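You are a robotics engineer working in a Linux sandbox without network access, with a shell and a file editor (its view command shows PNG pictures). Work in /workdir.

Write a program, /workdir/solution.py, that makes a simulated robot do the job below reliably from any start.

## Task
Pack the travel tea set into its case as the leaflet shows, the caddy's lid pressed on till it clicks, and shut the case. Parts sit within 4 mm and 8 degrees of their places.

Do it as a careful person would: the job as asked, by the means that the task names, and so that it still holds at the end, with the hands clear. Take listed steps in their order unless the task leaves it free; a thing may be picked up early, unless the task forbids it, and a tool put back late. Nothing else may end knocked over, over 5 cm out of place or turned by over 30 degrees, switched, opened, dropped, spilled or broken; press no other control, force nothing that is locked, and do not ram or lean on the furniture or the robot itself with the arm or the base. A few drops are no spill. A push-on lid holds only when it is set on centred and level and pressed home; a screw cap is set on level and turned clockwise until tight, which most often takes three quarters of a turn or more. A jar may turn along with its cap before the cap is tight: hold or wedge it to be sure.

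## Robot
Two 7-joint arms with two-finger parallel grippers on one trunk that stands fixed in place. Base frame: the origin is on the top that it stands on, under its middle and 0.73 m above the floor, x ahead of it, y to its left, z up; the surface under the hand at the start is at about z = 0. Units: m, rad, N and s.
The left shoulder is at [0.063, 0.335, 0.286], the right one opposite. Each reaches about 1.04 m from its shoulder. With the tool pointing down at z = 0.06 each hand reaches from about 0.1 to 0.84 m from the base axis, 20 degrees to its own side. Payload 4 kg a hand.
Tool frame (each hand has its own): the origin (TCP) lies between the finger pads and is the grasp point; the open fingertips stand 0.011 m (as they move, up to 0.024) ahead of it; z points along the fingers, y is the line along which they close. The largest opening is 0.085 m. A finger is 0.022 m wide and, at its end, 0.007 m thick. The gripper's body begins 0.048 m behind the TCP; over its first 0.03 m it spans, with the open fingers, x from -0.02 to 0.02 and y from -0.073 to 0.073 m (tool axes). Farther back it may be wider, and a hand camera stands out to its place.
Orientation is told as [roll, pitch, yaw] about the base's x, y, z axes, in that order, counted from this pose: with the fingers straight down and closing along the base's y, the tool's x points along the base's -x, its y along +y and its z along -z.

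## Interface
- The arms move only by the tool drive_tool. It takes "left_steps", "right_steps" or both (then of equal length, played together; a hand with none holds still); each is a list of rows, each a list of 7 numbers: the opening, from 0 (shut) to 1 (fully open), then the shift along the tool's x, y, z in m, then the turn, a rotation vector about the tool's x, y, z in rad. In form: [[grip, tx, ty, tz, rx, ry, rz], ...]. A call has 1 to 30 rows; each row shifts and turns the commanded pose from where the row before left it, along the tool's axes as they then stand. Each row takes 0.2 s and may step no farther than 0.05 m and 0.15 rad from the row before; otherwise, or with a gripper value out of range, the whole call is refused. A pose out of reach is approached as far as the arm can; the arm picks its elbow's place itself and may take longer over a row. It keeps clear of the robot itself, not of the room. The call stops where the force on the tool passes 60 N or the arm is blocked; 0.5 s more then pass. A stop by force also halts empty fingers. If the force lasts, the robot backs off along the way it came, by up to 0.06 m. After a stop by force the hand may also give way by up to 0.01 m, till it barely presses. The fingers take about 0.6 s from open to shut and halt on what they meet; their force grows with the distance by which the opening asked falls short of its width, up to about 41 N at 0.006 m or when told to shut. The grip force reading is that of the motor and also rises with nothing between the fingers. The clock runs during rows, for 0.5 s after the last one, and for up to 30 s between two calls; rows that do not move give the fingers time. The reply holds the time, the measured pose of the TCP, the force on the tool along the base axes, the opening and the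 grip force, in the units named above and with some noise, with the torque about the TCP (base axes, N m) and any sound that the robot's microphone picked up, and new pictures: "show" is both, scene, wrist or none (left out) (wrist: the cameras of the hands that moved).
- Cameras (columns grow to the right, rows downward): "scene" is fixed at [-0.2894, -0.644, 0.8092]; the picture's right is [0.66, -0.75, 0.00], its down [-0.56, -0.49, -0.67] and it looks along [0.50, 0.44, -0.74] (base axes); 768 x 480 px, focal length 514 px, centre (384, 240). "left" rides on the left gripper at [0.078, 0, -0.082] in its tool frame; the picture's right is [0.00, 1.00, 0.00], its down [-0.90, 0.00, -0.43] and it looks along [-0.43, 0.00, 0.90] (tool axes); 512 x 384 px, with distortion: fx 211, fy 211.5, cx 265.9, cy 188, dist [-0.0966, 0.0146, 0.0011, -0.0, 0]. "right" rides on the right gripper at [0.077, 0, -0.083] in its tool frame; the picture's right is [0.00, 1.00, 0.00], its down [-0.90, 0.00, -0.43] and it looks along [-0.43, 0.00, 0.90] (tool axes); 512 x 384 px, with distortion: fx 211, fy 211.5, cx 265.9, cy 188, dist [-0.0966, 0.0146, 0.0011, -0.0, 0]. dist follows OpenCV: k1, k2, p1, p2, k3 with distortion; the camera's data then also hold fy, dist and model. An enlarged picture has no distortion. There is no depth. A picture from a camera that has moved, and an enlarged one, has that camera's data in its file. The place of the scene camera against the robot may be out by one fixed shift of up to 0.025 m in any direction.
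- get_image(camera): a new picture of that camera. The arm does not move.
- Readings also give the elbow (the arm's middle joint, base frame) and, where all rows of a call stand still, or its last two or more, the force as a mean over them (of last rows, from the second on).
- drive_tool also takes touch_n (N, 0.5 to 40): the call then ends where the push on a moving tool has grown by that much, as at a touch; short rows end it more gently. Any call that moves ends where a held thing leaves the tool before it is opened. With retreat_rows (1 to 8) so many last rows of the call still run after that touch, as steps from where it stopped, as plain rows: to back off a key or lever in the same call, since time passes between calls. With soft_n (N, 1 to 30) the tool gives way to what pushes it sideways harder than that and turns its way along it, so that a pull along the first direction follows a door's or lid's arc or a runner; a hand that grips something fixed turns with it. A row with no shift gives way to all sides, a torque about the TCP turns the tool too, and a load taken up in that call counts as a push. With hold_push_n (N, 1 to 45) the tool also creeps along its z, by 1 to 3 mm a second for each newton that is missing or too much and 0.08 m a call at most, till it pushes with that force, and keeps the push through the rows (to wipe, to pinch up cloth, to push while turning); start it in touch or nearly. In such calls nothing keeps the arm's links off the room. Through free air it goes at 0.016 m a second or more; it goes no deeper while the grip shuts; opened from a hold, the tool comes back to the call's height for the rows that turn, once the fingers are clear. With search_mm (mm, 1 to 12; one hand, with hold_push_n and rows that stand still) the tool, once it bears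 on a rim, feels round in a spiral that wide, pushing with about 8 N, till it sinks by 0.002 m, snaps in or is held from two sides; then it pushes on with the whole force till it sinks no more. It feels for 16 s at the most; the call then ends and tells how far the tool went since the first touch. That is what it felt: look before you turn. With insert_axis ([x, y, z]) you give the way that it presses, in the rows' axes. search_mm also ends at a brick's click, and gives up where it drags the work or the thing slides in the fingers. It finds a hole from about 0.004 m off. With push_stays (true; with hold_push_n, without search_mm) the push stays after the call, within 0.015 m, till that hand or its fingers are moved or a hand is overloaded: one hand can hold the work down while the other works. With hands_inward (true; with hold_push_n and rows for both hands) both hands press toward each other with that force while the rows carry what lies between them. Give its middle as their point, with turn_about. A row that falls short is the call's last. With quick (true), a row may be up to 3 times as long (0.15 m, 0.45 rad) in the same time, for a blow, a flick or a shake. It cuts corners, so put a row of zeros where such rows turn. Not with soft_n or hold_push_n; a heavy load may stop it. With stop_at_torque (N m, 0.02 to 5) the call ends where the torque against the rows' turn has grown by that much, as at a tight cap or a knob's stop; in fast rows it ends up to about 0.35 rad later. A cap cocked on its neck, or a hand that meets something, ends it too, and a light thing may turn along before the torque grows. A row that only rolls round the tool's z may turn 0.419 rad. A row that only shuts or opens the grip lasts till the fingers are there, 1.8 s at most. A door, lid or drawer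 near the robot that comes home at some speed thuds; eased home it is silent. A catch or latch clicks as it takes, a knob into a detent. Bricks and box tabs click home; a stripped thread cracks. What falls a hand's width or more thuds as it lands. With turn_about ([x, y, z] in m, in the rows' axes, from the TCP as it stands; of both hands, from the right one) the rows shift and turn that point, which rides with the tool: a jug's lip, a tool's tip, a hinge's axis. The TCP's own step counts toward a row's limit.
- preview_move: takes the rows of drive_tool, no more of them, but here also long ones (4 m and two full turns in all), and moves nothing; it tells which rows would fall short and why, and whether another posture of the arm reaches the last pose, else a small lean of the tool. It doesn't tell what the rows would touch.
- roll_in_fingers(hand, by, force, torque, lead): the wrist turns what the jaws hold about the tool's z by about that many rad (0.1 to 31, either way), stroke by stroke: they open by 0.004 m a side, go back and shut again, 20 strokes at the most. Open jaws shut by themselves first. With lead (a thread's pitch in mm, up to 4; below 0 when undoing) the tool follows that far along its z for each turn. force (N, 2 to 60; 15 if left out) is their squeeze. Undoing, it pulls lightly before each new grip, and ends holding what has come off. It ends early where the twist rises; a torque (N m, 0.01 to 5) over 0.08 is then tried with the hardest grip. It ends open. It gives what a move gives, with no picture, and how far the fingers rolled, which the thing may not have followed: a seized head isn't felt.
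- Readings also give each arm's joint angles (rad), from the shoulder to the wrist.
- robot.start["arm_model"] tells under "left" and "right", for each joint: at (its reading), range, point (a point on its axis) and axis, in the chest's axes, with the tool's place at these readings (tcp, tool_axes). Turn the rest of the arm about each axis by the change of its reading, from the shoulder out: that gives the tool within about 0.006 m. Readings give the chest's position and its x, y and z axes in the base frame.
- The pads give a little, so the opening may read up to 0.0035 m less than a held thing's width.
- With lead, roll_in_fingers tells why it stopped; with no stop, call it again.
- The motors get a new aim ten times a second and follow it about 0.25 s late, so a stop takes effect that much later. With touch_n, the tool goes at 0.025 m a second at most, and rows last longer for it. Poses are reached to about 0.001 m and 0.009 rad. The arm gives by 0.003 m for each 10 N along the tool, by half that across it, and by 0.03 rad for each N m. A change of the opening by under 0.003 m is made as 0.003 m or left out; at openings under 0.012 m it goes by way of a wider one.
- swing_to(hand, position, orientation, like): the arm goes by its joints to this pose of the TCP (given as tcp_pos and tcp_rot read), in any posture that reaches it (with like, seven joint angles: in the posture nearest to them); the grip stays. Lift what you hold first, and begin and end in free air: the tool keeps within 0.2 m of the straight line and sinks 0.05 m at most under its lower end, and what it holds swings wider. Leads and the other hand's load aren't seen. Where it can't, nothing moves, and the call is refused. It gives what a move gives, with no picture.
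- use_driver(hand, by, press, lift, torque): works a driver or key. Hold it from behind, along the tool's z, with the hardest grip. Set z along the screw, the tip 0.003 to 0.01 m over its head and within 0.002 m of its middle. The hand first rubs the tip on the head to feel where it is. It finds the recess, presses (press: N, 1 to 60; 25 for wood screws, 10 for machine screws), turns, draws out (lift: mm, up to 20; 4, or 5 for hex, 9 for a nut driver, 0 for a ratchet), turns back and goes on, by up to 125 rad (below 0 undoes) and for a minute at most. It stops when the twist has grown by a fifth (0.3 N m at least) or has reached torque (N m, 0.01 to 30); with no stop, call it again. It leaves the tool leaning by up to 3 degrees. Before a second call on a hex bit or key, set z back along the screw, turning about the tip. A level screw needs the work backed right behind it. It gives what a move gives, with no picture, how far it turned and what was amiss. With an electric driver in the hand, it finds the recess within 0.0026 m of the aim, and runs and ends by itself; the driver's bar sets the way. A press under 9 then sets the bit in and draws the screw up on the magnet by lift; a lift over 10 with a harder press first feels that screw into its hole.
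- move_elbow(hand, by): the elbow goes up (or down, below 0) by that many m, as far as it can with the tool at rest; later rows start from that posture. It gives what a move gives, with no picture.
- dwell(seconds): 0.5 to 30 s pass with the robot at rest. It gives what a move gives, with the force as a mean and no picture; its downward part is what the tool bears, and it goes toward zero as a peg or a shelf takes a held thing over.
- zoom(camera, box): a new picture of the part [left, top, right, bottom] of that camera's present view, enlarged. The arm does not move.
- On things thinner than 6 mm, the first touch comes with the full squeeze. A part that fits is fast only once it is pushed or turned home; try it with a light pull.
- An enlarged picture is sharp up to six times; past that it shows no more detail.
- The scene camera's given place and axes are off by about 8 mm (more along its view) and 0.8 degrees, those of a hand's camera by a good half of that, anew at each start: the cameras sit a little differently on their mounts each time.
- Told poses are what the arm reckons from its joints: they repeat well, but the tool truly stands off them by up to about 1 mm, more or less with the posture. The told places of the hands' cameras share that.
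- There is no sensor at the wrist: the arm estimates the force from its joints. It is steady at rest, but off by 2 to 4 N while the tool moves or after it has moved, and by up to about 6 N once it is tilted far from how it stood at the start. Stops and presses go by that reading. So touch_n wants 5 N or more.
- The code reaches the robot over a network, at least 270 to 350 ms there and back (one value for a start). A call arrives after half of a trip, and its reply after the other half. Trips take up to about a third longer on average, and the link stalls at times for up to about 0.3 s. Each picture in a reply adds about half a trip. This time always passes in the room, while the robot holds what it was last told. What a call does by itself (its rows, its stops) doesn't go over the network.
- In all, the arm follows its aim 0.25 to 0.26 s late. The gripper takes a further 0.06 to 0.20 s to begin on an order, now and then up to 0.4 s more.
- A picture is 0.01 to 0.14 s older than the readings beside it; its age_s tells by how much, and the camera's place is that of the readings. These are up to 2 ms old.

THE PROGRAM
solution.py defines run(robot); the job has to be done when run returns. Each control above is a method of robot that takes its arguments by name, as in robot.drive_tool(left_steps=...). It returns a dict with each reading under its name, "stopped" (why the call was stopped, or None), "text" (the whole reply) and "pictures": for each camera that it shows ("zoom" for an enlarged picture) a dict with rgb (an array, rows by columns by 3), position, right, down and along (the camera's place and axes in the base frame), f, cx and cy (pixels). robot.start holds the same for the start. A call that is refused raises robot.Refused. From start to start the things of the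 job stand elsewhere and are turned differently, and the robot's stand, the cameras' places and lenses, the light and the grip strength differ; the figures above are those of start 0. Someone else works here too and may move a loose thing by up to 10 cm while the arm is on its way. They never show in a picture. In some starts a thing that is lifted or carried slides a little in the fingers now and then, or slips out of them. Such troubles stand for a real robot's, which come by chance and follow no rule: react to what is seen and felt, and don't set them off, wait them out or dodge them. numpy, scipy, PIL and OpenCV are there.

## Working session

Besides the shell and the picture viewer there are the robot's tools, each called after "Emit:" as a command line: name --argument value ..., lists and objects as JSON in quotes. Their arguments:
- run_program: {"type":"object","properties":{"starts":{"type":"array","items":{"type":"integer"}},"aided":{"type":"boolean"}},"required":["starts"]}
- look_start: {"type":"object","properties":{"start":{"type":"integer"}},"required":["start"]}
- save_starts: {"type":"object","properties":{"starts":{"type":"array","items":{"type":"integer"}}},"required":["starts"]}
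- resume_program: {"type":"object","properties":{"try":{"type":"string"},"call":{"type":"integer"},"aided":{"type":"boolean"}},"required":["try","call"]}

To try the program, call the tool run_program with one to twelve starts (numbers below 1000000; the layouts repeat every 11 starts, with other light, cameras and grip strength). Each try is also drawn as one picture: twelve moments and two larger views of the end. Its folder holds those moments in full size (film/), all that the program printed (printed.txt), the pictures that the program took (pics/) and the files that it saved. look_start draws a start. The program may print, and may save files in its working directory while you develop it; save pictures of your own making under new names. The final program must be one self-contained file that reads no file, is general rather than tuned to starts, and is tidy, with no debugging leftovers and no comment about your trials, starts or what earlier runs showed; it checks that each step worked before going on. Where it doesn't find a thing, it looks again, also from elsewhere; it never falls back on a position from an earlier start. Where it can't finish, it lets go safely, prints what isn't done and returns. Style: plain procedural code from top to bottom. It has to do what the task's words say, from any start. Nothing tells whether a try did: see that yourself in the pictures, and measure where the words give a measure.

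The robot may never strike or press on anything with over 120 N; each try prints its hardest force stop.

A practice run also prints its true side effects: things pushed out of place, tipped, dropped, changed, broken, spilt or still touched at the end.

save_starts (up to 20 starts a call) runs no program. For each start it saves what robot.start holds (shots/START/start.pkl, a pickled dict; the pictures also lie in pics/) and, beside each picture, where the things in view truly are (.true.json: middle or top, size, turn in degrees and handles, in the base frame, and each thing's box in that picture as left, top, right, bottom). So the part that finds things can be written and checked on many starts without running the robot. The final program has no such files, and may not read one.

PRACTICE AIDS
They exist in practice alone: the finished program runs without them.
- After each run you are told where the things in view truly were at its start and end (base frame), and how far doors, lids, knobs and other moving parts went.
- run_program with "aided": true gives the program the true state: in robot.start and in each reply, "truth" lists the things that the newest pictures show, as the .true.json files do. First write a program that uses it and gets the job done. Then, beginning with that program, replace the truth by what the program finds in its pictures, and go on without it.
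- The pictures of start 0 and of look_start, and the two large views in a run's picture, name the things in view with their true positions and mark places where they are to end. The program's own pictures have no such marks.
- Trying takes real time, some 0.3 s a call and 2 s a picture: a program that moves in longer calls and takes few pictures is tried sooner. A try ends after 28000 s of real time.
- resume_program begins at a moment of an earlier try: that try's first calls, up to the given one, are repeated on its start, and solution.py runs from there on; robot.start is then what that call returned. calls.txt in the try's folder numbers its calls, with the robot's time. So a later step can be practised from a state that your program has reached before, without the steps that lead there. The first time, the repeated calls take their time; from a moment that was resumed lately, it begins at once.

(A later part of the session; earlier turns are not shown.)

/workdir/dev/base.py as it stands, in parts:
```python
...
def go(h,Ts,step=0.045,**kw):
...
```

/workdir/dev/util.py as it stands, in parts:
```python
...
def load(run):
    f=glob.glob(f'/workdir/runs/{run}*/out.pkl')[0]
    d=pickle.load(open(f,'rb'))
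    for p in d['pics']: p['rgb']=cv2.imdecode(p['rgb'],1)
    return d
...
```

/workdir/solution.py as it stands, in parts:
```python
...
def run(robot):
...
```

View /workdir/pics/a.png

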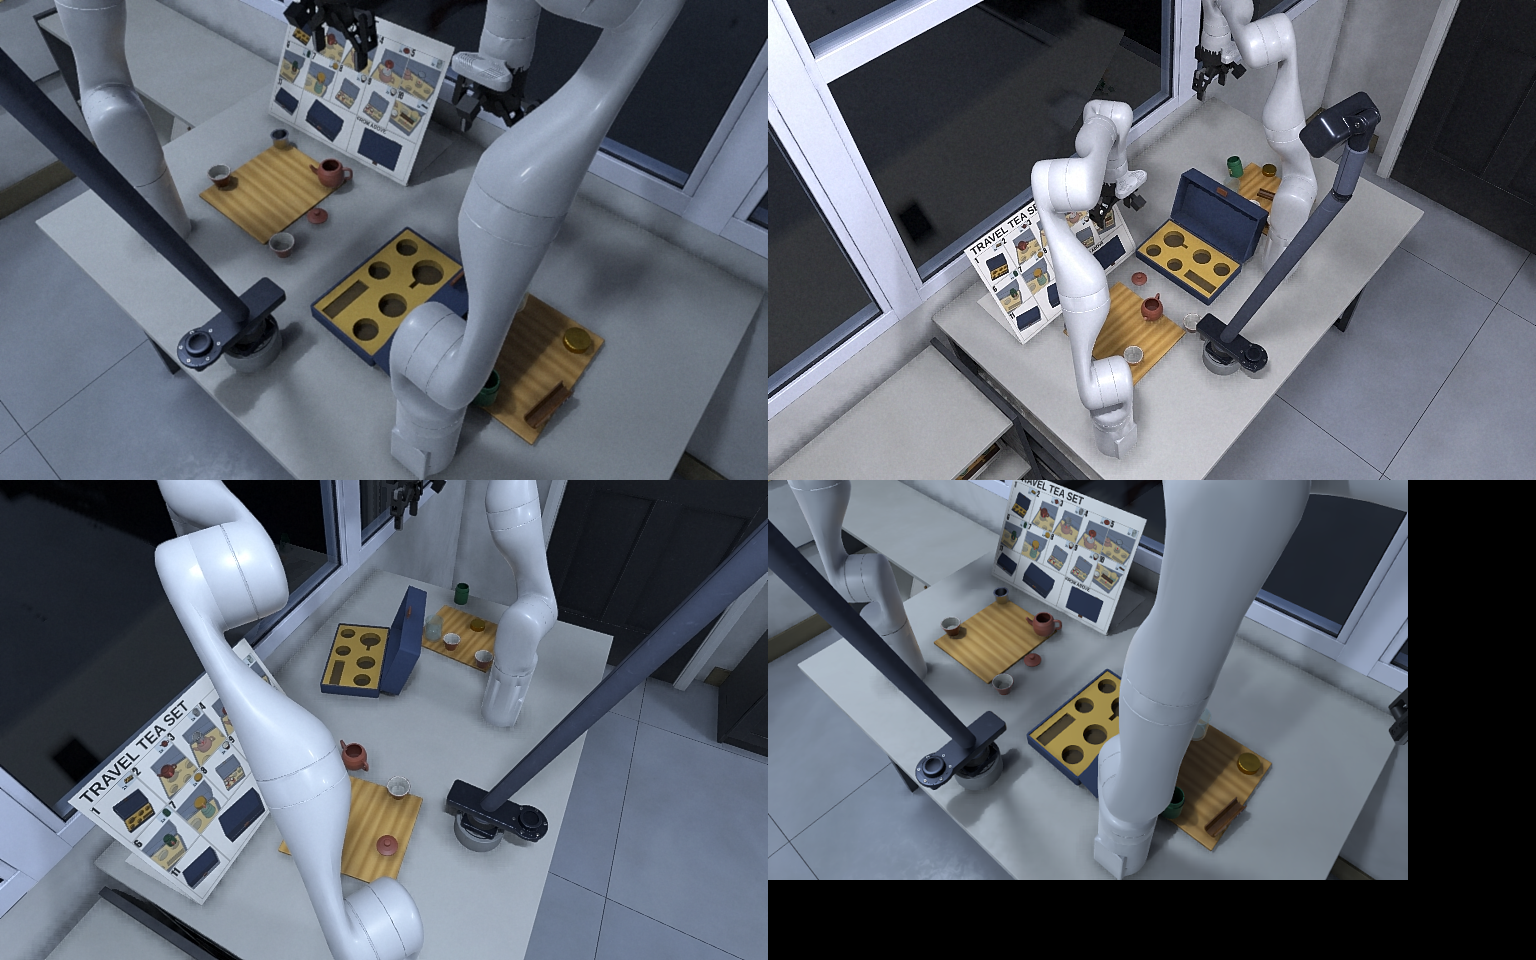

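```bash
mkdir -p /workdir/dev/src; cd /workdir/dev/src
cat > 10_basics.py <<'EOF'
"""Packs the travel tea set into its case as the leaflet shows, and shuts the case.

Lengths are in mm and angles in rad; a pose is a 4 x 4 matrix. A part's origin is the middle of
its foot, with the spout toward -x. The case's origin is the middle of its floor, with the hinge
toward +y. Things are found by fitting their edges to pictures from the hand cameras.
"""
import cv2
import numpy as np
from numpy.linalg import inv, norm
from scipy.ndimage import gaussian_filter1d, map_coordinates
from scipy.optimize import least_squares
from scipy.sparse import csr_matrix
from scipy.sparse.csgraph import dijkstra
from scipy.spatial.transform import Rotation

X, Y, Z = np.eye(3)
FINGERS_DOWN = np.diag([-1., 1., -1., 1.])
SIDE = {'left': 1, 'right': -1}
FULL_OPENING = 85.
BOARD_TOP = 8.
LID_OPEN = np.radians(108)
LEAFLET_LEAN = np.radians(27)

# Per part: the width that the fingers meet, the height at which they meet it, how far the
# fingertips may reach past that height, the turns that leave it the same (0: any), and the blocks
# that hold it (half length, half width, bottom, top, corner radius, shift along x).
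KINDS = {
    'pot': dict(width=58., hold=27., bites=(7.,), same=1,
                blocks=[(29, 29, 0, 47, 29), (11, 4, 9, 43, 3, 36), (11, 6, 21, 47, 3, -36)]),
    'infuser': dict(width=41., hold=31., bites=(7., 5.), same=0, blocks=[(20.5, 20.5, 0, 32, 20.5)]),
    'pot lid': dict(width=14., hold=20., bites=(5.,), same=0,
                    blocks=[(21.5, 21.5, 0, 11.5, 21.5), (7, 7, 11, 24.5, 7)]),
    'pitcher': dict(width=50., hold=48., bites=(12.,), same=1,
                    blocks=[(25, 25, 0, 62, 25), (5, 6, 50, 62, 4, -25)]),
    'caddy': dict(width=44., hold=38., bites=(11.,), same=0, blocks=[(22, 22, 0, 56, 22)]),
    'caddy lid': dict(width=44.4, hold=14., bites=(10., 5.), same=0, blocks=[(22.2, 22.2, 0, 16, 22.2)]),
    'cup': dict(width=50., hold=31., bites=(9., 6.), same=0, blocks=[(25, 25, 0, 32, 25)]),
    'scoop': dict(width=26., hold=13., bites=(5., 4.), same=2, blocks=[(46, 13, 0, 15, 0)]),
}

# The foam's round pockets (x, y, radius) and the scoop's slot (x, y, half length, half width).
POCKETS = [(-72.3, 26.4, 29.9), (25.9, 28.5, 25.9), (94., 28.5, 22.9), (-90.3, -41.7, 21.5), (-14.2, -41.7, 21.5)]
SLOT = (72.9, -41.7, 46.9, 13.9)
FOAM_TOP = 26.

# The leaflet's steps: the part, its seat in the case, the height of the rim that it passes on
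# its way there, and the earlier step whose part it sits in or on.
STEPS = [
    ('pot', (*POCKETS[0][:2], 8.), FOAM_TOP, None),
    ('infuser', (*POCKETS[0][:2], 24.5), 55., 0),
    ('pot lid', (*POCKETS[0][:2], 50.), 56.5, 1),
    ('pitcher', (*POCKETS[1][:2], 8.), FOAM_TOP, None),
    ('caddy', (*POCKETS[2][:2], 8.), FOAM_TOP, None),
    ('caddy lid', (*POCKETS[2][:2], 52.), 64., 4),
    ('cup', (*POCKETS[3][:2], 8.), FOAM_TOP, None),
    ('cup', (*POCKETS[4][:2], 8.), FOAM_TOP, None),
    ('cup', (*POCKETS[3][:2], 17.), 40., 6),
    ('cup', (*POCKETS[4][:2], 17.), 40., 7),
    ('scoop', (*SLOT[:2], 20.), FOAM_TOP, None),
]

# What the program knows and holds at present; run() fills it.
state = {}


# ---------------------------------------------------------------- poses

def pose(at=(0, 0, 0), turn=(0, 0, 0)):
    """Poses from shifts and rotation vectors, each one or many."""
    at, turn = np.broadcast_arrays(np.asarray(at, float), np.asarray(turn, float))
    T = np.zeros(at.shape[:-1] + (4, 4))
    T[..., :3, :3] = Rotation.from_rotvec(turn.reshape(-1, 3).copy()).as_matrix().reshape(at.shape + (3,))
    T[..., :3, 3], T[..., 3, 3] = at, 1
    return T


def about(axis, angle):
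    return pose(turn=np.multiply.outer(angle, axis))


def shift(axis, length):
    return pose(np.multiply.outer(length, axis))


def origin(T):
    return T[..., :3, 3]


def turn_of(T):
    return Rotation.from_matrix(T[..., :3, :3].reshape(-1, 3, 3)).as_rotvec().reshape(T.shape[:-2] + (3,))


def turned(T, vectors):
    return vectors @ np.swapaxes(T[..., :3, :3], -1, -2)


def placed(T, points):
    return turned(T, points) + T[..., None, :3, 3]


def dot(a, b):
    return (a * b).sum(-1)


def unit(v):
    return v / (norm(v, axis=-1, keepdims=True) + 1e-12)


def tilt_of(T):
    return np.arccos(np.clip(np.abs(T[..., 2, 2]), 0, 1))


def yaw_of(T):
    return np.arctan2(T[..., 1, 0] - T[..., 0, 1], T[..., 0, 0] + T[..., 1, 1])


def apart(A, B):
    """The distance and the angle between two poses."""
    return norm(origin(A) - origin(B), axis=-1), norm(turn_of(inv(A) @ B), axis=-1)


def every(*values):
    """All combinations of the values, as one flat array for each."""
    return [grid.ravel() for grid in np.meshgrid(*values, indexing='ij')]


def between(poses, step=4., angle=0.03):
    """Closely spaced poses on straight lines through the given ones."""
    path = [poses[0]]
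    for A, B in zip(poses[:-1], poses[1:]):
        distance, swing = apart(A, B)
        share = np.linspace(0, 1, int(max(distance / step, swing / angle)) + 2)[1:]
        path.extend(shift(origin(B) - origin(A), share) @ A @ about(turn_of(inv(A) @ B), share))
    return np.array(path)


EOF
cat > 20_room.py <<'EOF'
# ---------------------------------------------------------------- the arms and what stands in their way

def shoulder(hand):
    return np.array([60., 330. * SIDE[hand], 286.])


def posture(hand, T):
    """Joint angles, elbow, wrist and slack to the nearest limit (below 0: out of reach), elbow up."""
    upper, fore = 420., 315.
    wrist = origin(T) - 309.5 * T[..., :3, 2]
    arm = wrist - shoulder(hand)
    reach = norm(arm, axis=-1)
    span = np.clip(reach, 110, upper + fore - 1)
    heading = np.arctan2(arm[..., 1], arm[..., 0])
    rise = np.arcsin(arm[..., 2] / reach) + np.arccos((upper ** 2 + span ** 2 - fore ** 2) / (2 * upper * span))
    out = unit(arm * [1, 1, 0])
    elbow = shoulder(hand) + upper * (np.cos(rise)[..., None] * out + np.sin(rise)[..., None] * Z)
    forearm, across, fingers = unit(wrist - elbow), np.cross(Z, out), T[..., :3, 2]
    hinge = unit(np.cross(forearm, fingers))
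    roll = np.arctan2(dot(np.cross(across, hinge), forearm), dot(across, hinge))
    bend = np.arccos(np.clip(dot(forearm, fingers), -1, 1))
    spin = np.arctan2(dot(np.cross(-hinge, T[..., :3, 1]), fingers), dot(-hinge, T[..., :3, 1]))
    fold = np.arccos((span ** 2 - upper ** 2 - fore ** 2) / (2 * upper * fore))
    side = SIDE[hand]
    joints = np.stack([-side * heading, np.pi / 2 - rise, 0 * rise, fold, side * roll, bend, side * spin], -1)
    slack = np.min([(reach - 258) / 100, (718 - reach) / 100, 2.6 - np.abs(heading), 2.5 - np.abs(roll),
                    2 * (bend - 0.25), 2 * (1.97 - bend), 2.85 - np.abs(spin)], axis=0)
    return joints, elbow, wrist, slack


def fingertip(opening):
    """How far the fingertips stand ahead of the tool's origin."""
    return np.sqrt(57.5 ** 2 - (opening / 2 - 5.5) ** 2) - 33


def gripper_balls(opening):
    """The gripper with its cameras and wrist as balls (x, y, z, radius) in the tool's frame."""
    tip, half = fingertip(opening), opening / 2
    finger = [(x, half + 3.5, tip - back, 3.5) for x in (-7.5, 0, 7.5) for back in (3.5, 11, 19, 27, 35)]
    finger += [(0, half + 7.5, tip - back, 7) for back in (14, 24, 34)]
    finger += [(0, half + 4, tip - 51, 14), (0, half + 16, tip - 51, 15), (0, 29 + 0.66 * half, -56, 17),
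               (0, 47 + 0.26 * half, -78, 19), (0, 23, -67, 20), (0, 23, -88, 20), (59, 28, -152, 24)]
    middle = [(0, 0, -67, 20), (-37, 0, -98, 18), (-37, 0, -110, 18), (76, 0, -96, 19), (87, 0, -103, 20),
              (55, 0, -115, 20), (59, 0, -152, 24), (0, 0, -265, 50), (0, 0, -310, 58)]
    middle += [(0, 0, -back, 40) for back in (118, 150, 185, 220)]
    return np.vstack([finger, np.array(finger) * [1, -1, 1, 1], middle])


def part_balls(kind, T):
    """Points all over a part that stands at T, as balls of no size."""
    points = []
    for length, width, bottom, top, corner, *ahead in KINDS[kind]['blocks']:
        x, y, z = every(*[np.linspace(a, b, int((b - a) / 16) + 2)
                          for a, b in ((-length, length), (-width, width), (bottom, top))])
        flat = np.c_[x, y]
        core = np.clip(flat, [corner - length, corner - width], [length - corner, width - corner])
        flat = core + unit(flat - core) * np.minimum(norm(flat - core, axis=1, keepdims=True), corner)
        outside = (np.abs(x) == length) | (np.abs(y) == width) | (z == bottom)
        points.append(np.c_[flat + [sum(ahead), 0], z][outside])
    points = placed(T, np.vstack(points))
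    return np.c_[points, np.zeros(len(points))]


def arm_balls(hand, T, balls):
    """Middles and radii, in the base frame, of the tool's balls and of more along the arm."""
    _, elbow, wrist, _ = posture(hand, T)
    links = [wrist + share * (elbow - wrist) for share in (0.25, 0.5, 0.75)]
    links += [elbow + share * (shoulder(hand) - elbow) for share in (0, 0.2, 0.4)]
    middles = np.concatenate([placed(T, balls[:, :3]), np.stack(links, -2)], -2)
    return middles, np.r_[balls[:, 3], 55, 55, 55, 70, 60, 55]


def block(T, length, width, bottom, top, corner=0, ahead=0):
    """An upright box in the frame T, with rounded corners: a cylinder where they meet."""
    middle = T @ pose((ahead, 0, (bottom + top) / 2))
    half = np.array([length, width, (top - bottom) / 2])
    return inv(middle), half, corner, origin(middle), np.abs(middle[:3, :3]) @ half


def gap(points, solid):
    """The distance of points from a block, below 0 inside it."""
    to_block, half, corner = solid[:3]
    x, y, z = (np.abs(placed(to_block, points)) - half + [corner, corner, 0]).T
    flat = np.hypot(np.maximum(x, 0), np.maximum(y, 0)) + np.minimum(np.maximum(x, y), 0) - corner
    return np.hypot(np.maximum(flat, 0), np.maximum(z, 0)) + np.minimum(np.maximum(flat, z), 0)


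def clearance(middles, radii, solids, enough=30.):
    """The least gap between the solids and the balls along the last axis, counted up to enough."""
    points = middles.reshape(-1, 3)
    radii = np.broadcast_to(radii, middles.shape[:-1]).ravel()
    least = np.full(len(points), enough)
    low = points[:, 2] - radii - enough
    for solid in solids:
        middle, extent = solid[3:]
        near = np.flatnonzero(low < middle[2] + extent[2])
        for axis in (1, 0):
            near = near[np.abs(points[near, axis] - middle[axis]) < extent[axis] + radii[near] + enough]
        least[near] = np.minimum(least[near], gap(points[near], solid) - radii[near])
    return least.reshape(middles.shape[:-1]).min(-1)


def room(hand, T, balls, solids):
    """The clearance of the whole arm with its tool at T, and the slack of its joints."""
    return clearance(*arm_balls(hand, T, balls), solids), posture(hand, T)[3]


def lid_frame(case, angle):
    """The frame in which the lid, opened by that angle, has the coordinates of the shut lid."""
    return case @ pose((0, 78, 30)) @ about(X, -angle) @ pose((0, -78, -30))


def part_solids(kind, T):
    return [block(T, *sizes) for sizes in KINDS[kind]['blocks']]


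def lid_solids():
    lid = lid_frame(state['case'], state['lid'])
    return [block(lid, 130, 77, 30, 87), block(lid @ shift(Y, -85), 16, 8.5, 36, 40)]


def case_solids():
    case = state['case']
    return ([block(case, 130, 77, 0, FOAM_TOP)]
            + [block(case @ shift(Y, y), 130, 2.5, 0, 30) for y in (-74.5, 74.5)]
            + [block(case, 2.5, 77, 0, 30, 0, x) for x in (-127.5, 127.5)])


def fixed_solids(hand):
    """The table, the leaflet and the rest of the robot, as this hand has to avoid them."""
    solids = [block(pose(), 2000, 2000, -50, BOARD_TOP - 2), block(pose(), 85, 50, 0, 130, 45, -30),
              block(about(Y, -0.2), 35, 35, 0, 1200, 35)]
    for side in SIDE:
        foot = pose(shoulder(side) * [1, 1, 0])
        solids += [block(foot, 53, 53, 0, 150, 53), block(foot, 66, 66, 150, 340, 66)]
        if side != hand:
            middles, radii = arm_balls(side, state['aim'][side], np.array([(0, 0, -90, 105), (0, 0, -260, 70)]))
            solids += [block(pose(p), r + 15, r + 15, -r - 15, r + 15, r) for p, r in zip(middles, radii)]
    if state['leaflet'] is not None:
        leaflet = state['leaflet']
        solids += [block(leaflet @ about(X, -LEAFLET_LEAN) @ shift(Y, 30), 212, 32, 0, 300),
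                   block(leaflet @ shift(Y, 155), 212, 40, 0, 200)]
    return solids


def solids_for(hand, but=None):
    """All that the hand must not touch; but is a part, or 'lid', to leave out."""
    solids = fixed_solids(hand)
    if state['case'] is not None:
        solids += case_solids() + ([] if but == 'lid' else lid_solids())
    for part in state['parts']:
        if part is not but and part is not state['load']:
            solids += part_solids(part['kind'], part['pose'])
    return solids


EOF
cat > 30_plan.py <<'EOF'
# ---------------------------------------------------------------- planning

def strain(gaps, slack, least):
    """The cost of standing this near to things and to the joints' limits; endless if too near."""
    cost = (np.maximum(22 - gaps, 0) / 10) ** 2 + 8 * np.maximum(0.5 - slack, 0) ** 2
    return np.where((gaps >= least) & (slack > 0), cost, np.inf)


def passable(hand, path, balls, solids, least):
    gaps, slack = room(hand, path, balls, solids)
    jumps = np.abs(np.diff(posture(hand, path)[0], axis=0)).max(axis=1)
    return (gaps >= least) & (slack > min(slack[0], slack[-1], 0) - 0.05) & np.r_[True, jumps < 0.5]


def lattice(hand, A, B, twist):
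    """Poses on an arc round the shoulder from A to B, with copies moved sideways and upward."""
    centre = shoulder(hand) * [1, 1, 0]
    a, b = [complex(*(origin(T) - centre)[:2]) for T in (A, B)]
    count = int(max(apart(A, B)[0] / 28, abs(twist) / 0.16, apart(A, B)[1] / 0.16)) + 3
    share = np.linspace(0, 1, count)
    headings = np.angle([a, b])
    spot = np.interp(share, [0, 1], np.abs([a, b])) * np.exp(1j * np.interp(share, [0, 1], headings))
    arc = about(Z, twist * share) @ about(turn_of(about(Z, -twist) @ B @ inv(A)), share) @ A
    arc[:, :3, 3] = centre + np.c_[spot.real, spot.imag, np.interp(share, [0, 1], [A[2, 3], B[2, 3]])]
    way = (b - a) * 1j if abs(b - a) > 30 else a
    sideways, up = every(np.arange(-6, 7) * 30., np.arange(12) * 28.)
    moves = pose(np.outer(sideways, unit(np.array([way.real, way.imag, 0]))) + np.outer(up, Z))
    return (moves @ arc[:, None]).reshape(count, 13, 12, 4, 4)


def cheapest_way(nodes, joints, cost, first, last):
    """The cheapest chain of neighbouring lattice nodes from the first to the last, or None."""
    number = np.arange(cost.size).reshape(cost.shape)
    starts, ends = [], []
    for step in zip(*every((0, 1), (-1, 0, 1), (-1, 0, 1))):
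        source = tuple(slice(max(-s, 0), n - max(s, 0)) for s, n in zip(step, cost.shape))
        target = tuple(slice(max(s, 0), n - max(-s, 0)) for s, n in zip(step, cost.shape))
        starts.append(number[source].ravel())
        ends.append(number[target].ravel())
    i, j, cost = np.concatenate(starts), np.concatenate(ends), cost.ravel()
    open_ = np.isfinite(cost[i] + cost[j]) & (np.abs(joints[i] - joints[j]).max(axis=1) < 0.8)
    i, j = i[open_], j[open_]
    weight = (norm(origin(nodes[i]) - origin(nodes[j]), axis=1) + 5) * (cost[i] + cost[j])
    total, before = dijkstra(csr_matrix((weight, (i, j)), (cost.size,) * 2), indices=first, return_predecessors=True)
    if not np.isfinite(total[last]):
        return None
    chain = [last]
    while chain[-1] != first:
        chain.append(before[chain[-1]])
    return chain[::-1]


def direct_route(hand, A, B, balls, solids):
    """A free path from A to B that keeps low and away from things, or None."""
    ends = room(hand, np.array([A, B]), balls, solids)[0].min()
    line = between([A, B])
    if apart(A, B)[0] < 200 and passable(hand, line, balls, solids, min(ends - 1, 15)).all():
        return line
    change = posture(hand, B)[0] - posture(hand, A)[0]
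    expected = -SIDE[hand] * (change[0] + change[6] + 0.4 * change[4])
    twists = yaw_of(B @ inv(A)) + 2 * np.pi * np.arange(-1, 2)
    for twist in sorted(twists[np.abs(twists - expected) < 4], key=lambda t: abs(t - expected)):
        grid = lattice(hand, A, B, twist)
        nodes = grid.reshape(-1, 4, 4)
        joints, _, _, slack = posture(hand, nodes)
        cost = np.full(len(nodes), np.inf)
        able = slack > 0
        cost[able] = 1 + strain(*room(hand, nodes[able], balls, solids), 4) + nodes[able, 2, 3] / 150
        first, last = np.ravel_multi_index(([0, len(grid) - 1], [6, 6], [0, 0]), grid.shape[:3])
        cost[[first, last]] = 1
        for _ in range(8):
            chain = cheapest_way(nodes, joints, cost.reshape(grid.shape[:3]), first, last)
            if chain is None:
                break
            path = between(nodes[chain])
            free = passable(hand, path, balls, solids, min(ends - 1, 4))
            if free.all():
                return path
            nearest = np.argmin(norm(origin(nodes[chain]) - origin(path[np.argmin(free)]), axis=1))
            cost[chain[int(np.clip(nearest, 1, len(chain) - 2))]] = np.inf
    return None


def high_pose(hand, heading, radius=380.):
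    """Fingers down, above everything on the table, with the camera away from the shoulder."""
    foot = pose(shoulder(hand) * [1, 1, 0]) @ about(Z, heading)
    return foot @ pose((radius, 0, 380), np.pi * Z) @ FINGERS_DOWN


def rest_pose(hand):
    return high_pose(hand, SIDE[hand] * 1.0)


def route(hand, A, B, balls, solids):
    path = direct_route(hand, A, B, balls, solids)
    if path is None:
        stop = high_pose(hand, np.angle(complex(*((origin(A) + origin(B)) / 2 - shoulder(hand))[:2])))
        legs = [direct_route(hand, A, stop, balls, solids), direct_route(hand, stop, B, balls, solids)]
        if all(leg is not None for leg in legs) and room(hand, stop, balls, solids)[0] > 10:
            return np.concatenate(legs)
    return path


def holds(kind):
    """Tool poses in a part's frame by bite, lean and side of the part, and the cost of each."""
    shape = KINDS[kind]
    sides, leans = np.radians(np.arange(0, 360, 15)), np.radians(np.arange(-72, 73, 12))
    bite, lean, side = every(shape['bites'], leans, sides)
    touch = np.c_[-5 * np.clip(lean / 0.5, -1, 1), 0 * lean, fingertip(shape['width']) - bite]
    tools = shift(Z, shape['hold']) @ about(Z, side) @ about(Y, lean) @ FINGERS_DOWN @ pose(-touch)
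    cost = 5 * lean ** 2 + 1.5 * np.abs(lean) + 0.4 * (shape['bites'][0] - bite)
    if shape['same']:
        askew = np.abs(np.sin(side))
        cost = cost + np.where(askew < (0.1 if kind == 'scoop' else 0.75), 3 * askew, np.inf)
    return tools.reshape(-1, len(sides), 4, 4), cost.reshape(-1, len(sides))


def wide_opening(kind):
    return KINDS[kind]['width'] + 18


def loose_opening(kind):
    return KINDS[kind]['width'] + 8


def backed_off(T, length=70.):
    return T @ shift(Z, -length)


def lifted(T):
    """Where a part that is gripped at T is taken first: up, and back from under any overhang."""
    return pose(-70 * T[..., :3, 2] * [1, 1, 0] + 35 * Z) @ T


def pick_cost(hand, part, tools):
    """The cost of reaching each tool pose with open fingers, gripping the part and lifting it."""
    kind = part['kind']
    wide, shut = gripper_balls(wide_opening(kind)), gripper_balls(KINDS[kind]['width'])
    others, own = solids_for(hand, part), part_solids(kind, part['pose'])
    cost = np.where(clearance(*arm_balls(hand, tools, wide), own) > 1, 0., np.inf)
    for T, balls, least in ((tools, wide, 2.5), (tools, shut, 2.5), (backed_off(tools, 35), wide, 2.5),
                            (backed_off(tools), wide, 6), (lifted(tools), shut, 6)):
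        cost = cost + strain(*room(hand, T, balls, others), least) / 3
    return cost


def seat_cost(hand, part, tools, depth):
    """The cost of lowering the part by depth to each tool pose, and how far above it to let go."""
    loose, solids = gripper_balls(loose_opening(part['kind'])), solids_for(hand, part)
    drop = np.full(tools.shape[:-2], 10.)
    for height in np.arange(9., -1, -1):
        free = room(hand, shift(Z, height) @ tools, loose, solids)[0] >= 1.3
        drop = np.where(free & (drop == height + 1), height, drop)
    end, cost = shift(Z, drop) @ tools, np.where(drop < 10, 0.5 * drop, np.inf)
    for T, least in ((end, 1.3), (shift(Z, depth / 2 + 8) @ tools, 2), (shift(Z, depth + 16) @ tools, 5),
                     (backed_off(end, 30), 2), (backed_off(end), 5)):
        cost = cost + strain(*room(hand, T, loose, solids), least) / 3
    return cost, drop


def same_turns(kind):
    count = KINDS[kind]['same'] or 24
    return about(Z, 2 * np.pi * np.arange(count) / count)


def best_holds(part, seat, depth):
    """(cost, hand, hold) for each way to take the part that also lets it reach the seat, best first."""
    tools, own_cost = holds(part['kind'])
    sides, found = tools.shape[1], []
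    for hand in SIDE:
        total = own_cost + pick_cost(hand, part, part['pose'] @ tools) + 0.7 * (hand != state['hand'])
        if seat is not None:
            there = seat_cost(hand, part, seat @ tools, depth)[0]
            spins = [posture(hand, T @ tools)[0][..., 6] for T in (part['pose'], seat)]
            total = total + np.min([np.roll(there, k, 1) + 0.2 * np.abs(np.roll(spins[1], k, 1) - spins[0])
                                    for k in range(0, sides, sides // len(same_turns(part['kind'])))], axis=0)
        found += [(total[index], hand, tools[index]) for index in zip(*np.nonzero(np.isfinite(total)))]
    return sorted(found, key=lambda way: way[0])


def tab_pinch(case, angle, lean, camera_side):
    """The tool pinching the lid's tab by its side edges, leaning toward the case's front."""
    spot = origin(lid_frame(pose(), angle) @ pose((0, -90.5, 38)))
    return (case @ pose(spot) @ about(X, lean) @ about(Z, camera_side * np.pi / 2) @ FINGERS_DOWN
            @ shift(Z, 10 - fingertip(32)))


def lid_swings():
    """(cost, hand, tool poses, last lid angle) for each way to lead the lid down by its tab, best first."""
    case, found = state['case'], []
    angles = np.linspace(state['lid'], np.radians(3), 22)
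    leans = np.radians(np.arange(-60, 76, 5))
    pinched, wide = gripper_balls(32), gripper_balls(50)
    for hand, camera_side in [(hand, side) for hand in SIDE for side in (1, -1)]:
        solids = solids_for(hand, 'lid')
        tools = np.array([tab_pinch(case, angle, leans, camera_side) for angle in angles])
        cost = strain(*room(hand, tools, wide, solids), 5)
        for k, angle in enumerate(angles):
            shell = [block(lid_frame(case, angle), 130, 77, 30, 87)]
            cost[k, np.minimum(*[room(hand, tools[k], b, shell)[0] for b in (pinched, wide)]) < 1.8] = np.inf
        cost[0] += strain(*room(hand, backed_off(tools[0]), wide, solids + lid_solids()), 6)
        joints = posture(hand, tools)[0]
        change = leans[:, None] - leans
        totals, came_from = [cost[0]], []
        for k in range(1, len(angles)):
            pivot = np.abs(change + angles[k] - angles[k - 1]) * (12 if angles[k] > 1.3 else 2)
            smooth = (np.abs(change) < 0.2) & (np.abs(joints[k][:, None] - joints[k - 1]).max(-1) < 0.8)
            step = np.where(smooth, totals[-1] + pivot, np.inf)
            if not np.isfinite(step.min(1) + cost[k]).any():
                break
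            totals.append(step.min(1) + cost[k])
            came_from.append(step.argmin(1))
        chain = [int(np.argmin(totals[-1]))]
        for sources in came_from[::-1]:
            chain.insert(0, sources[chain[0]])
        last = angles[len(chain) - 1]
        if last < 0.8:
            found.append((totals[-1].min() + 300 * last, hand, tools[np.arange(len(chain)), chain], last))
    return sorted(found, key=lambda way: way[0])


EOF
cd ..
cat > tplan.py <<'EOF'
import json,time,sys
exec(''.join(open(f'src/{n}.py').read() for n in('10_basics','20_room','30_plan')))
NAMES={'little clay pot':('pot',23.5),'infuser basket':('infuser',16),'clay pot lid':('pot lid',12.2),'glass tea pitcher':('pitcher',31),'small tea caddy':('caddy',28),'caddy lid':('caddy lid',8),'small clay cup':('cup',16),'bamboo tea scoop':('scoop',7.5)}
def load_truth(tr):
    boards=[pose(np.array(t['centre'])*1e3,Z*np.radians(t.get('yaw',0))) for t in tr if 'board' in t['name']]
    bs=[t for t in tr if 'board' in t['name']]
    state.update(parts=[],load=None,hand=None,lid=LID_OPEN,aim={h:rest_pose(h) for h in SIDE})
    for t in tr:
        c=np.array(t['centre'])*1e3;yaw=np.radians(t.get('yaw',0))
        if t['name']=='travel tea case': state['case']=pose(c*[1,1,0],Z*yaw)
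        elif 'leaflet' in t['name']: state['leaflet']=pose(c*[1,1,0],Z*yaw)@shift(Y,-96.5)
        elif t['name'] in NAMES:
            k,h=NAMES[t['name']];i=np.argmin([norm(origin(b)-c) for b in boards]);b=boards[i]
            l=origin(inv(b)@pose(c));a=np.argmax(np.abs(l[:2])-np.array(bs[i]['size'][:2])*500);out=b[:3,a]*np.sign(l[a])
            state['parts'].append(dict(kind=k,pose=pose(c,np.cross(Z,out)*np.radians(t.get('tilt',0)))@about(Z,yaw)@shift(Z,-h),packed=False))
def dry(routes=True):
    for n,(kind,at,rim,host) in enumerate(STEPS):
        seat=state['case']@pose(at);depth=rim-at[2];t0=time.time()
        ways=[(w[0],w[1],w[2],p) for p in state['parts'] if p['kind']==kind and not p['packed'] for w in best_holds(p,seat,depth)[:1]]
        if not ways:
            p=[p for p in state['parts'] if p['kind']==kind and not p['packed']][0]
            w=best_holds(p,None,0)
            print('  ',kind,'NO DIRECT; pick only',[(round(a[0],1),a[1],round(np.degrees(tilt_of(a[2])))) for a in w[:1]])
        else:
            c,h,G,p=min(ways,key=lambda w:w[0]);state['hand']=h
            T=p['pose']@G;tools=seat@same_turns(kind)@G;sc,drop=seat_cost(h,p,tools,depth)
            sc=sc+0.2*np.abs(posture(h,tools)[0][:,6]-posture(h,T)[0][6]);i=np.argmin(sc);txt=''
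            if routes:
                r1=route(h,state['aim'][h],backed_off(T),gripper_balls(wide_opening(kind)),solids_for(h))
                balls=np.vstack([gripper_balls(KINDS[kind]['width']),part_balls(kind,inv(G))])
                r2=route(h,lifted(T),shift(Z,depth+16)@tools[i],balls,solids_for(h,p))
                txt='r1 %s r2 %s'%('NONE' if r1 is None else len(r1),'NONE' if r2 is None else '%d top %d gap %.0f'%(len(r2),(r2@inv(G))[:,2,3].max(),room(h,r2,balls,solids_for(h,p))[0].min()))
            if c>12 or tilt_of(G)>0.1 or 'NONE' in txt or VERB: print('  ',kind,h,'%.1f'%c,'lean %d'%np.degrees(tilt_of(G)),'drop',drop[i],txt,'%.1fs'%(time.time()-t0))
            state['aim']={k:rest_pose(k) for k in SIDE};state['aim'][h]=backed_off(tools[i])
        p['pose']=seat;p['packed']=True
    state['aim']={k:rest_pose(k) for k in SIDE}
    print('   lid',[(round(c),h,round(np.degrees(l)),[int(np.degrees(np.arctan2((inv(state['case'])@t)[1,2],-t[2,2]))) for t in T[::5]]) for c,h,T,l in lid_swings()[:2]])
if __name__=='__main__':
    L=json.load(open('layouts.json'));VERB=len(sys.argv)>1
    for k in (sys.argv[1:] or L):
        print(k);load_truth(L[k]['things']);dry()
EOF
time python tplan.py 0; time python tplan.py
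```

```text
0
   pot left 3.3 lean 0 drop 0.0 r1 206 r2 39 top 69 gap 16 0.4s
   infuser left 5.9 lean 12 drop 6.0 r1 98 r2 102 top 71 gap 13 0.7s
   pot lid left 1.5 lean 12 drop 0.0 r1 70 r2 77 top 97 gap 16 0.4s
   pitcher NO DIRECT; pick only [(np.float64(1.3), 'right', 12)]
   caddy right 7.5 lean 48 drop 0.0 r1 92 r2 88 top 70 gap 15 0.4s
   caddy lid right 5.8 lean 23 drop 0.0 r1 69 r2 93 top 104 gap 16 0.6s
   cup right 2.4 lean 12 drop 0.0 r1 140 r2 73 top 70 gap 13 2.4s
   cup right 3.7 lean 23 drop 0.0 r1 101 r2 90 top 126 gap 13 2.5s
   cup right 1.8 lean 12 drop 0.0 r1 106 r2 90 top 56 gap 14 1.6s
   cup right 2.9 lean 23 drop 0.0 r1 113 r2 93 top 109 gap 14 0.9s
   scoop NO DIRECT; pick only []
   lid []
0
   infuser left 5.9 lean 12 drop 6.0 r1 98 r2 102 top 71 gap 13 0.7s
   pot lid left 1.5 lean 12 drop 0.0 r1 70 r2 77 top 97 gap 16 0.4s
   pitcher NO DIRECT; pick only [(np.float64(1.3), 'right', 12)]
   caddy right 7.5 lean 48 drop 0.0 r1 92 r2 88 top 70 gap 15 0.4s
   caddy lid right 5.8 lean 23 drop 0.0 r1 69 r2 93 top 104 gap 16 0.6s
   cup right 2.4 lean 12 drop 0.0 r1 140 r2 73 top 70 gap 13 2.3s
   cup right 3.7 lean 23 drop 0.0 r1 101 r2 90 top 126 gap 13 2.4s
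   cup right 1.8 lean 12 drop 0.0 r1 106 r2 90 top 56 gap 14 1.6s
   cup right 2.9 lean 23 drop 0.0 r1 113 r2 93 top 109 gap 14 0.9s
   scoop NO DIRECT; pick only []
   lid []
1
   pot lid left 2.5 lean 12 drop 0.0 r1 75 r2 83 top 97 gap 16 0.4s
   pitcher NO DIRECT; pick only [(np.float64(5.6), 'right', 36)]
   caddy NO DIRECT; pick only [(np.float64(4.1), 'right', 36)]
   caddy lid right 5.1 lean 12 drop 0.0 r1 106 r2 207 top 317 gap 10 0.6s
   cup right 2.0 lean 11 drop 0.0 r1 120 r2 121 top 70 gap 13 2.2s
   cup right 7.8 lean 48 drop 0.0 r1 134 r2 135 top 56 gap 12 1.5s
   cup right 10.1 lean 48 drop 0.0 r1 147 r2 158 top 83 gap 14 0.8s
   scoop right 4.2 lean 12 drop 0.0 r1 157 r2 187 top 70 gap 7 0.8s
   lid [(71, 'right', 13, [-5, 19, 34, 50]), (202, 'left', 38, [-5, 19, 19])]
2
   infuser right 5.9 lean 12 drop 6.0 r1 115 r2 117 top 70 gap 12 0.7s
   caddy right 1.1 lean 12 drop 0.0 r1 133 r2 140 top 210 gap 14 0.5s
   caddy lid right 3.7 lean 12 drop 0.0 r1 129 r2 136 top 209 gap 16 0.8s
   cup right 1.7 lean 11 drop 0.0 r1 51 r2 55 top 69 gap 13 2.2s
   cup right 4.3 lean 36 drop 0.0 r1 145 r2 132 top 83 gap 10 1.4s
   cup right 4.6 lean 35 drop 0.0 r1 158 r2 172 top 110 gap 7 0.8s
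   scoop NO DIRECT; pick only []
   lid [(30, 'right', 3, [-30, -5, 20, 45, 70]), (68, 'right', 13, [-30, -5, 20, 45])]
3
   pot right 3.9 lean 12 drop 0.0 r1 230 r2 84 top 70 gap 16 0.4s
   infuser right 7.3 lean 23 drop 6.0 r1 115 r2 130 top 97 gap 16 0.7s
   pitcher right 4.0 lean 36 drop 0.0 r1 88 r2 125 top 70 gap 3 0.5s
   caddy right 2.0 lean 11 drop 0.0 r1 131 r2 78 top 70 gap 15 0.4s
   caddy lid right 6.2 lean 12 drop 0.0 r1 85 r2 97 top 104 gap 16 0.7s
   cup right 2.1 lean 12 drop 0.0 r1 156 r2 112 top 70 gap 13 2.4s
   cup right 2.9 lean 11 drop 0.0 r1 97 r2 92 top 98 gap 13 2.3s
   cup right 1.8 lean 12 drop 0.0 r1 82 r2 63 top 55 gap 12 1.4s
   cup right 2.7 lean 23 drop 0.0 r1 103 r2 87 top 82 gap 13 0.9s
   scoop right 8.4 lean 36 drop 0.0 r1 142 r2 136 top 69 gap 13 0.7s
   lid []
4
   pitcher NO DIRECT; pick only [(np.float64(2.8), 'right', 12)]
   caddy right 2.5 lean 12 drop 0.0 r1 85 r2 105 top 69 gap 15 0.4s
   caddy lid right 3.7 lean 12 drop 0.0 r1 75 r2 81 top 104 gap 16 0.7s
   cup right 1.7 lean 12 drop 0.0 r1 144 r2 89 top 70 gap 13 2.3s
   cup right 1.8 lean 12 drop 0.0 r1 96 r2 81 top 70 gap 13 2.3s
   cup right 1.8 lean 12 drop 0.0 r1 64 r2 50 top 80 gap 16 1.4s
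   cup right 2.0 lean 12 drop 0.0 r1 87 r2 71 top 82 gap 16 0.8s
   scoop right 6.8 lean 36 drop 0.0 r1 125 r2 123 top 70 gap 13 0.8s
   lid []
5
   pitcher NO DIRECT; pick only [(np.float64(1.2), 'right', 0)]
   caddy right 6.2 lean 36 drop 0.0 r1 85 r2 NONE 0.6s
   caddy lid right 4.7 lean 23 drop 0.0 r1 176 r2 191 top 105 gap 16 0.7s
   cup right 1.9 lean 12 drop 0.0 r1 71 r2 59 top 69 gap 13 2.1s
   cup right 2.5 lean 12 drop 0.0 r1 143 r2 147 top 110 gap 12 1.4s
   cup right 3.8 lean 23 drop 0.0 r1 163 r2 177 top 111 gap 12 0.8s
   scoop right 4.2 lean 12 drop 0.0 r1 158 r2 203 top 98 gap 6 0.8s
   lid [(69, 'right', 13, [-24, 0, 19, 45]), (207, 'right', 38, [-29, -4, 19])]
6
   pot left 4.0 lean 12 drop 0.0 r1 159 r2 117 top 70 gap 16 0.4s
   infuser left 6.4 lean 11 drop 6.0 r1 142 r2 143 top 70 gap 13 0.7s
   pitcher NO DIRECT; pick only [(np.float64(3.8), 'right', 36)]
   caddy right 5.6 lean 36 drop 0.0 r1 91 r2 NONE 0.6s
   caddy lid right 4.7 lean 23 drop 0.0 r1 178 r2 170 top 105 gap 16 0.7s
   cup right 4.0 lean 23 drop 0.0 r1 125 r2 130 top 69 gap 13 2.3s
   cup right 4.2 lean 36 drop 0.0 r1 133 r2 119 top 55 gap 11 1.5s
   cup right 5.8 lean 35 drop 0.0 r1 145 r2 151 top 83 gap 14 0.9s
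   scoop NO DIRECT; pick only []
   lid [(69, 'right', 13, [-25, 0, 20, 45]), (231, 'right', 43, [-30, -5, 20])]
7
   pot lid left 1.5 lean 12 drop 0.0 r1 103 r2 103 top 72 gap 13 0.4s
   pitcher NO DIRECT; pick only [(np.float64(1.3), 'right', 12)]
   caddy left 3.0 lean 23 drop 0.0 r1 111 r2 137 top 210 gap 10 0.4s
   caddy lid left 6.8 lean 36 drop 0.0 r1 124 r2 124 top 211 gap 16 0.7s
   cup left 1.7 lean 12 drop 0.0 r1 85 r2 84 top 70 gap 13 2.1s
   cup NO DIRECT; pick only [(np.float64(3.7), 'right', 36)]
   cup NO DIRECT; pick only [(np.float64(1.9), 'right', 12)]
   scoop left 6.8 lean 36 drop 0.0 r1 134 r2 145 top 210 gap 7 0.8s
   lid [(30, 'right', 3, [-29, -4, 19, 45, 70]), (68, 'right', 13, [-29, -4, 19, 45])]
8
   pitcher right 3.2 lean 23 drop 0.0 r1 88 r2 209 top 98 gap 5 0.6s
   cup right 1.7 lean 12 drop 0.0 r1 98 r2 131 top 70 gap 13 2.2s
   cup right 1.7 lean 12 drop 0.0 r1 197 r2 225 top 83 gap 15 1.5s
   cup right 2.5 lean 23 drop 0.0 r1 133 r2 148 top 83 gap 9 0.7s
   lid [(201, 'right', 38, [-15, 9, 19])]
9
   infuser right 11.4 lean 48 drop 8.0 r1 119 r2 118 top 96 gap 16 0.7s
   caddy right 1.2 lean 12 drop 0.0 r1 109 r2 98 top 70 gap 15 0.4s
   caddy lid right 3.7 lean 12 drop 0.0 r1 126 r2 82 top 104 gap 15 0.6s
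   cup right 1.6 lean 12 drop 0.0 r1 102 r2 92 top 98 gap 13 2.1s
   cup right 2.6 lean 23 drop 0.0 r1 69 r2 101 top 82 gap 11 1.3s
   cup right 4.7 lean 36 drop 0.0 r1 109 r2 133 top 83 gap 14 0.8s
   scoop right 4.3 lean 23 drop 0.0 r1 141 r2 137 top 70 gap 13 0.7s
   lid [(174, 'left', 33, [-5, 20, 30, 45]), (174, 'left', 33, [-5, 20, 30, 45])]
10
   pitcher NO DIRECT; pick only [(np.float64(0.7), 'right', 0)]
   caddy right 2.6 lean 11 drop 0.0 r1 67 r2 87 top 70 gap 14 0.4s
   cup right 1.9 lean 11 drop 0.0 r1 76 r2 103 top 98 gap 13 2.3s
   cup right 2.2 lean 12 drop 0.0 r1 92 r2 120 top 70 gap 13 2.2s
   cup right 1.5 lean 12 drop 0.0 r1 87 r2 65 top 56 gap 13 1.4s
   cup right 2.1 lean 12 drop 0.0 r1 95 r2 83 top 109 gap 16 0.8s
   scoop right 8.1 lean 36 drop 0.0 r1 124 r2 99 top 69 gap 13 0.7s
   lid []
real	0m11.758s
user	0m11.699s
sys	0m0.116s

real	1m58.967s
user	2m1.644s
sys	0m0.284s
```

```bash
cd /workdir/dev; cat > tdiag.py <<'EOF'
from tplan import *
L=json.load(open('layouts.json'))
def table(k,n):
    load_truth(L[k]['things'])
    for m,(kind,at,rim,host) in enumerate(STEPS[:n]):
        p=[p for p in state['parts'] if p['kind']==kind and not p['packed']][0];p['pose']=state['case']@pose(at);p['packed']=True
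    kind,at,rim,host=STEPS[n];p=[p for p in state['parts'] if p['kind']==kind and not p['packed']][0];seat=state['case']@pose(at)
    tools,own=holds(kind);tools=tools[-13:];own=own[-13:];print(k,kind);rows=['']*13
    for h in SIDE:
        for T,c in((p['pose']@tools,pick_cost(h,p,p['pose']@tools)),(seat@tools,seat_cost(h,p,seat@tools,rim-at[2])[0])):
            sl=posture(h,T)[3]
            for i in range(13): rows[i]+=''.join(' ' if not np.isfinite(own[i,j]) else 'O' if np.isfinite(c[i,j]) else '.' if sl[i,j]<0 else 'x' for j in range(24))+'|'
    print('\n'.join(rows))
for a in sys.argv[1:]: table(a.split(':')[0],int(a.split(':')[1]))
EOF
python tdiag.py 0:3 4:3 0:10 6:10 2:10
```

```text
0 pitcher
xx..     .......     ..x|...x     .......     xxx|....     xxxxxxx     x..|xxxx     ..xxxxx     xxx|
xx..     .......     ..x|...x     .......     xxx|....     xxOOOOx     x..|xxOx     ...Oxxx     xxx|
xx..     .......     ..x|O..O     .......     xxx|....     xxOOOOx     ...|OOO.     ....xxx     xxx|
xx..     .......     xxx|x..O     x......     xxx|....     OOOOOOx     ...|OO..     .....xx     xxx|
x...     .......     ..x|O.OO     xx.....     xxO|....     OOOOOOx     ...|OO..     ......x     xxO|
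....     .......     ...|O.OO     xOOOOOx     xOO|....     OOOOOxx     O..|....     .......     xOO|
....     .......     ...|...O     OOOOOOO     OOO|..OO     OOOOOOO     OOO|....     .......     ...|
....     .......     ...|...O     OOOOOOO     xOO|...x     O......     OO.|....     ..O....     ...|
....     xxxx...     ...|....     OOOOOOO     xx.|....     .......     OO.|....     .......     ...|
....     xxxxx..     ...|....     xxxx..O     x..|....     .......     ...|....     .......     ...|
....     ..xxx..     ...|....     xxx...O     ...|....     .......     ...|....     .......     ...|
....     ..xxx..     ...|....     xx.....     ...|....     x......     ...|....     .......     ...|
....     ..xxx..     ...|....     x......     ...|....     x......     ...|....     .......     ..x|
4 pitcher
....     ..xx...     ...|x..x     .......     xxx|....     x.....x     x..|xxxx     .xxxxxx     xxx|
....     .xxx...     ...|x..x     .......     xxx|xxxx     x......     Oxx|xxOx     ..xOxxx     xxx|
....     .xxx...     ...|O..O     .......     xxx|Oxxx     x......     OOO|OOO.     ..OOxxx     xxx|
....     .xxx...     ...|O..O     .......     xxx|Oxxx     x.....O     OOO|OOO.     ...Oxxx     xxx|
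....     .x.....     ...|O.OO     x......     xxO|xxxx     xxx..xO     OOO|OOO.     ...OOxx     xxO|
....     .......     ...|O..O     OOxxxxx     xOO|xxxx     xx....x     OOO|OOO.     ..OOOOx     xOO|
....     .......     ...|O..O     OOOOOOO     OOO|xxxx     OOx..xx     OOx|OOOO     OOOOOOO     OOO|
....     .......     ...|x..x     OOOOOOO     OOx|...x     xO...xx     xx.|OOOO     OOOOOO.     ..O|
....     .......     xx.|....     OOOOOOO     x..|..xO     OO....x     xxx|OOOO     .OOOOO.     ...|
x...     .......     xxx|....     xxxO..O     ...|....     O.....x     ...|.xx.     ...O...     ...|
x...     .......     .xx|....     xxxO..O     ...|....     O.....x     ...|....     .......     ...|
x...     .......     .xx|....     xxx....     ...|....     O.....x     ...|....     ......x     ...|
x...     .......     ..x|....     xx.....     ...|...x     x......     x..|....     ......x     .x.|
0 scoop
.           x           |.           .           |x           .           |x           x           |
.           x           |.           .           |x           .           |x           O           |
.           x           |.           .           |x           .           |x           .           |
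.           x           |.           .           |x           .           |.           .           |
.           .           |O           .           |x           .           |.           .           |
.           .           |.           x           |x           .           |.           .           |
.           .           |.           x           |.           .           |.           .           |
.           .           |.           x           |.           x           |.           .           |
.           .           |.           O           |.           .           |.           .           |
x           .           |.           .           |.           .           |.           .           |
x           .           |.           .           |.           .           |.           .           |
x           .           |.           .           |.           .           |.           .           |
.           .           |.           .           |.           .           |.           .           |
6 scoop
.           .           |.           x           |x           x           |x           x           |
.           .           |x           x           |x           x           |x           x           |
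.           .           |x           x           |x           .           |x           .           |
.           .           |O           O           |x           .           |O           .           |
.           .           |O           O           |x           .           |O           .           |
.           .           |O           O           |.           .           |O           .           |
.           .           |O           O           |.           .           |.           .           |
.           .           |O           O           |.           .           |.           O           |
.           .           |O           O           |.           .           |.           O           |
.           .           |O           O           |.           .           |.           .           |
.           .           |x           O           |.           .           |.           .           |
.           .           |x           x           |.           .           |x           .           |
.           .           |.           .           |.           .           |x           .           |
2 scoop
x           .           |x           x           |x           x           |x           .           |
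x           .           |x           x           |x           x           |x           .           |
x           .           |x           x           |.           x           |x           .           |
x           .           |O           O           |.           x           |O           .           |
x           .           |O           O           |.           .           |O           .           |
x           .           |O           O           |.           .           |O           .           |
.           .           |O           O           |.           .           |O           O           |
.           x           |O           O           |.           .           |.           O           |
.           x           |O           O           |.           .           |.           .           |
.           x           |O           O           |x           .           |.           .           |
.           x           |x           O           |x           .           |.           .           |
.           .           |x           x           |.           x           |.           .           |
.           .           |x           x           |.           x           |.           .           |
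```

```bash
cd /workdir/dev; cat > tdiag2.py <<'EOF'
from tplan import *
L=json.load(open('layouts.json'))
def why(h,T,balls,solids):
    m,r=arm_balls(h,T,balls);g=np.array([gap(m,s)-r for s in solids]);i,j=np.unravel_index(np.argmin(g),g.shape)
    q,e,w,sl=posture(h,T)
    return 'gap %.1f solid %s %s ball %s slack %.2f reach %d q567 %s'%(g[i,j],solids[i][3].round(),solids[i][1].round(),balls[j].round() if j<len(balls) else j-len(balls),sl,norm(w-shoulder(h)),q[4:].round(1))
def table(k,n,li,si,h):
    load_truth(L[k]['things'])
    for m,(kind,at,rim,host) in enumerate(STEPS[:n]):
        p=[p for p in state['parts'] if p['kind']==kind and not p['packed']][0];p['pose']=state['case']@pose(at);p['packed']=True
    kind,at,rim,host=STEPS[n];p=[p for p in state['parts'] if p['kind']==kind and not p['packed']][0];seat=state['case']@pose(at)
    tools,own=holds(kind);G=tools[-13:][li,si];T=p['pose']@G;print(k,kind,li,si)
    for U in(T,backed_off(T),lifted(T)): print(' ',why(h,U,gripper_balls(wide_opening(kind)),solids_for(h,p)))
    print(' own',why(h,T,gripper_balls(wide_opening(kind)),part_solids(kind,p['pose'])))
if __name__=='__main__':
    table('6',10,4,0,'right');table('0',10,4,0,'right');table('2',10,6,12,'right');table('4',3,6,0,'right')
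EOF
python tdiag2.py
```

```text
6 scoop 4 0
  gap 1.7 solid [ 259. -318.   95.] [130.  77.  28.] ball [  59.  -28. -152.   24.] slack 0.00 reach 258 q567 [0.6 0.5 0.1]
  gap 12.5 solid [ 259. -318.   95.] [130.  77.  28.] ball [  0. -53. -78.  19.] slack 0.39 reach 296 q567 [0.3 0.8 0.3]
  gap 10.0 solid [ 259. -318.   95.] [130.  77.  28.] ball [  0. -53. -78.  19.] slack 0.30 reach 288 q567 [0.4 0.7 0.3]
 own gap 9.0 solid [ 174. -460.   16.] [46. 13.  8.] ball [ 8. 26. 19.  4.] slack 0.00 reach 258 q567 [0.6 0.5 0.1]
0 scoop 4 0
  gap 2.3 solid [  0.   0. -22.] [2000. 2000.   28.] ball [ 8. 26. 19.  4.] slack 0.80 reach 352 q567 [-0.4  0.8  0.3]
  gap 61.4 solid [  0.   0. -22.] [2000. 2000.   28.] ball [ 8. 26. 19.  4.] slack 0.75 reach 391 q567 [-0.3  1.   0.2]
  gap 37.3 solid [  0.   0. -22.] [2000. 2000.   28.] ball [ 8. 26. 19.  4.] slack 0.75 reach 387 q567 [-0.3  1.   0.2]
 own gap 9.0 solid [ 104. -551.   13.] [46. 13.  8.] ball [ 8. 26. 19.  4.] slack 0.80 reach 352 q567 [-0.4  0.8  0.3]
2 scoop 6 12
  gap -11.7 solid [  60. -330.  245.] [66. 66. 95.] ball [   0.    0. -310.   58.] slack -1.34 reach 123 q567 [-2.8  0.6  1.9]
  gap -1.2 solid [  60. -330.  245.] [66. 66. 95.] ball [   0.    0. -265.   50.] slack -0.99 reach 158 q567 [-0.8  0.3  0. ]
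  gap -7.1 solid [  60. -330.  245.] [66. 66. 95.] ball [   0.    0. -310.   58.] slack -1.22 reach 135 q567 [-2.2  0.3  1.4]
 own gap 9.0 solid [ 201. -425.   13.] [46. 13.  8.] ball [-8. 26. 19.  4.] slack -1.34 reach 123 q567 [-2.8  0.6  1.9]
4 pitcher 6 0
  gap -12.2 solid [ 420. -228.   95.] [130.  77.  28.] ball [  0. -56. -78.  19.] slack 0.57 reach 388 q567 [-0.   0.5 -0.1]
  gap -2.8 solid [ 420. -228.   95.] [130.  77.  28.] ball [  0. -50. -34.  15.] slack 1.01 reach 410 q567 [-0.   0.8 -0.1]
  gap -9.1 solid [ 420. -228.   95.] [130.  77.  28.] ball [  0. -56. -78.  19.] slack 0.79 reach 397 q567 [ 0.   0.6 -0.1]
 own gap 9.0 solid [ 428. -417.   39.] [25. 25. 31.] ball [ 0. 38. 13.  4.] slack 0.57 reach 388 q567 [-0.   0.5 -0.1]
```

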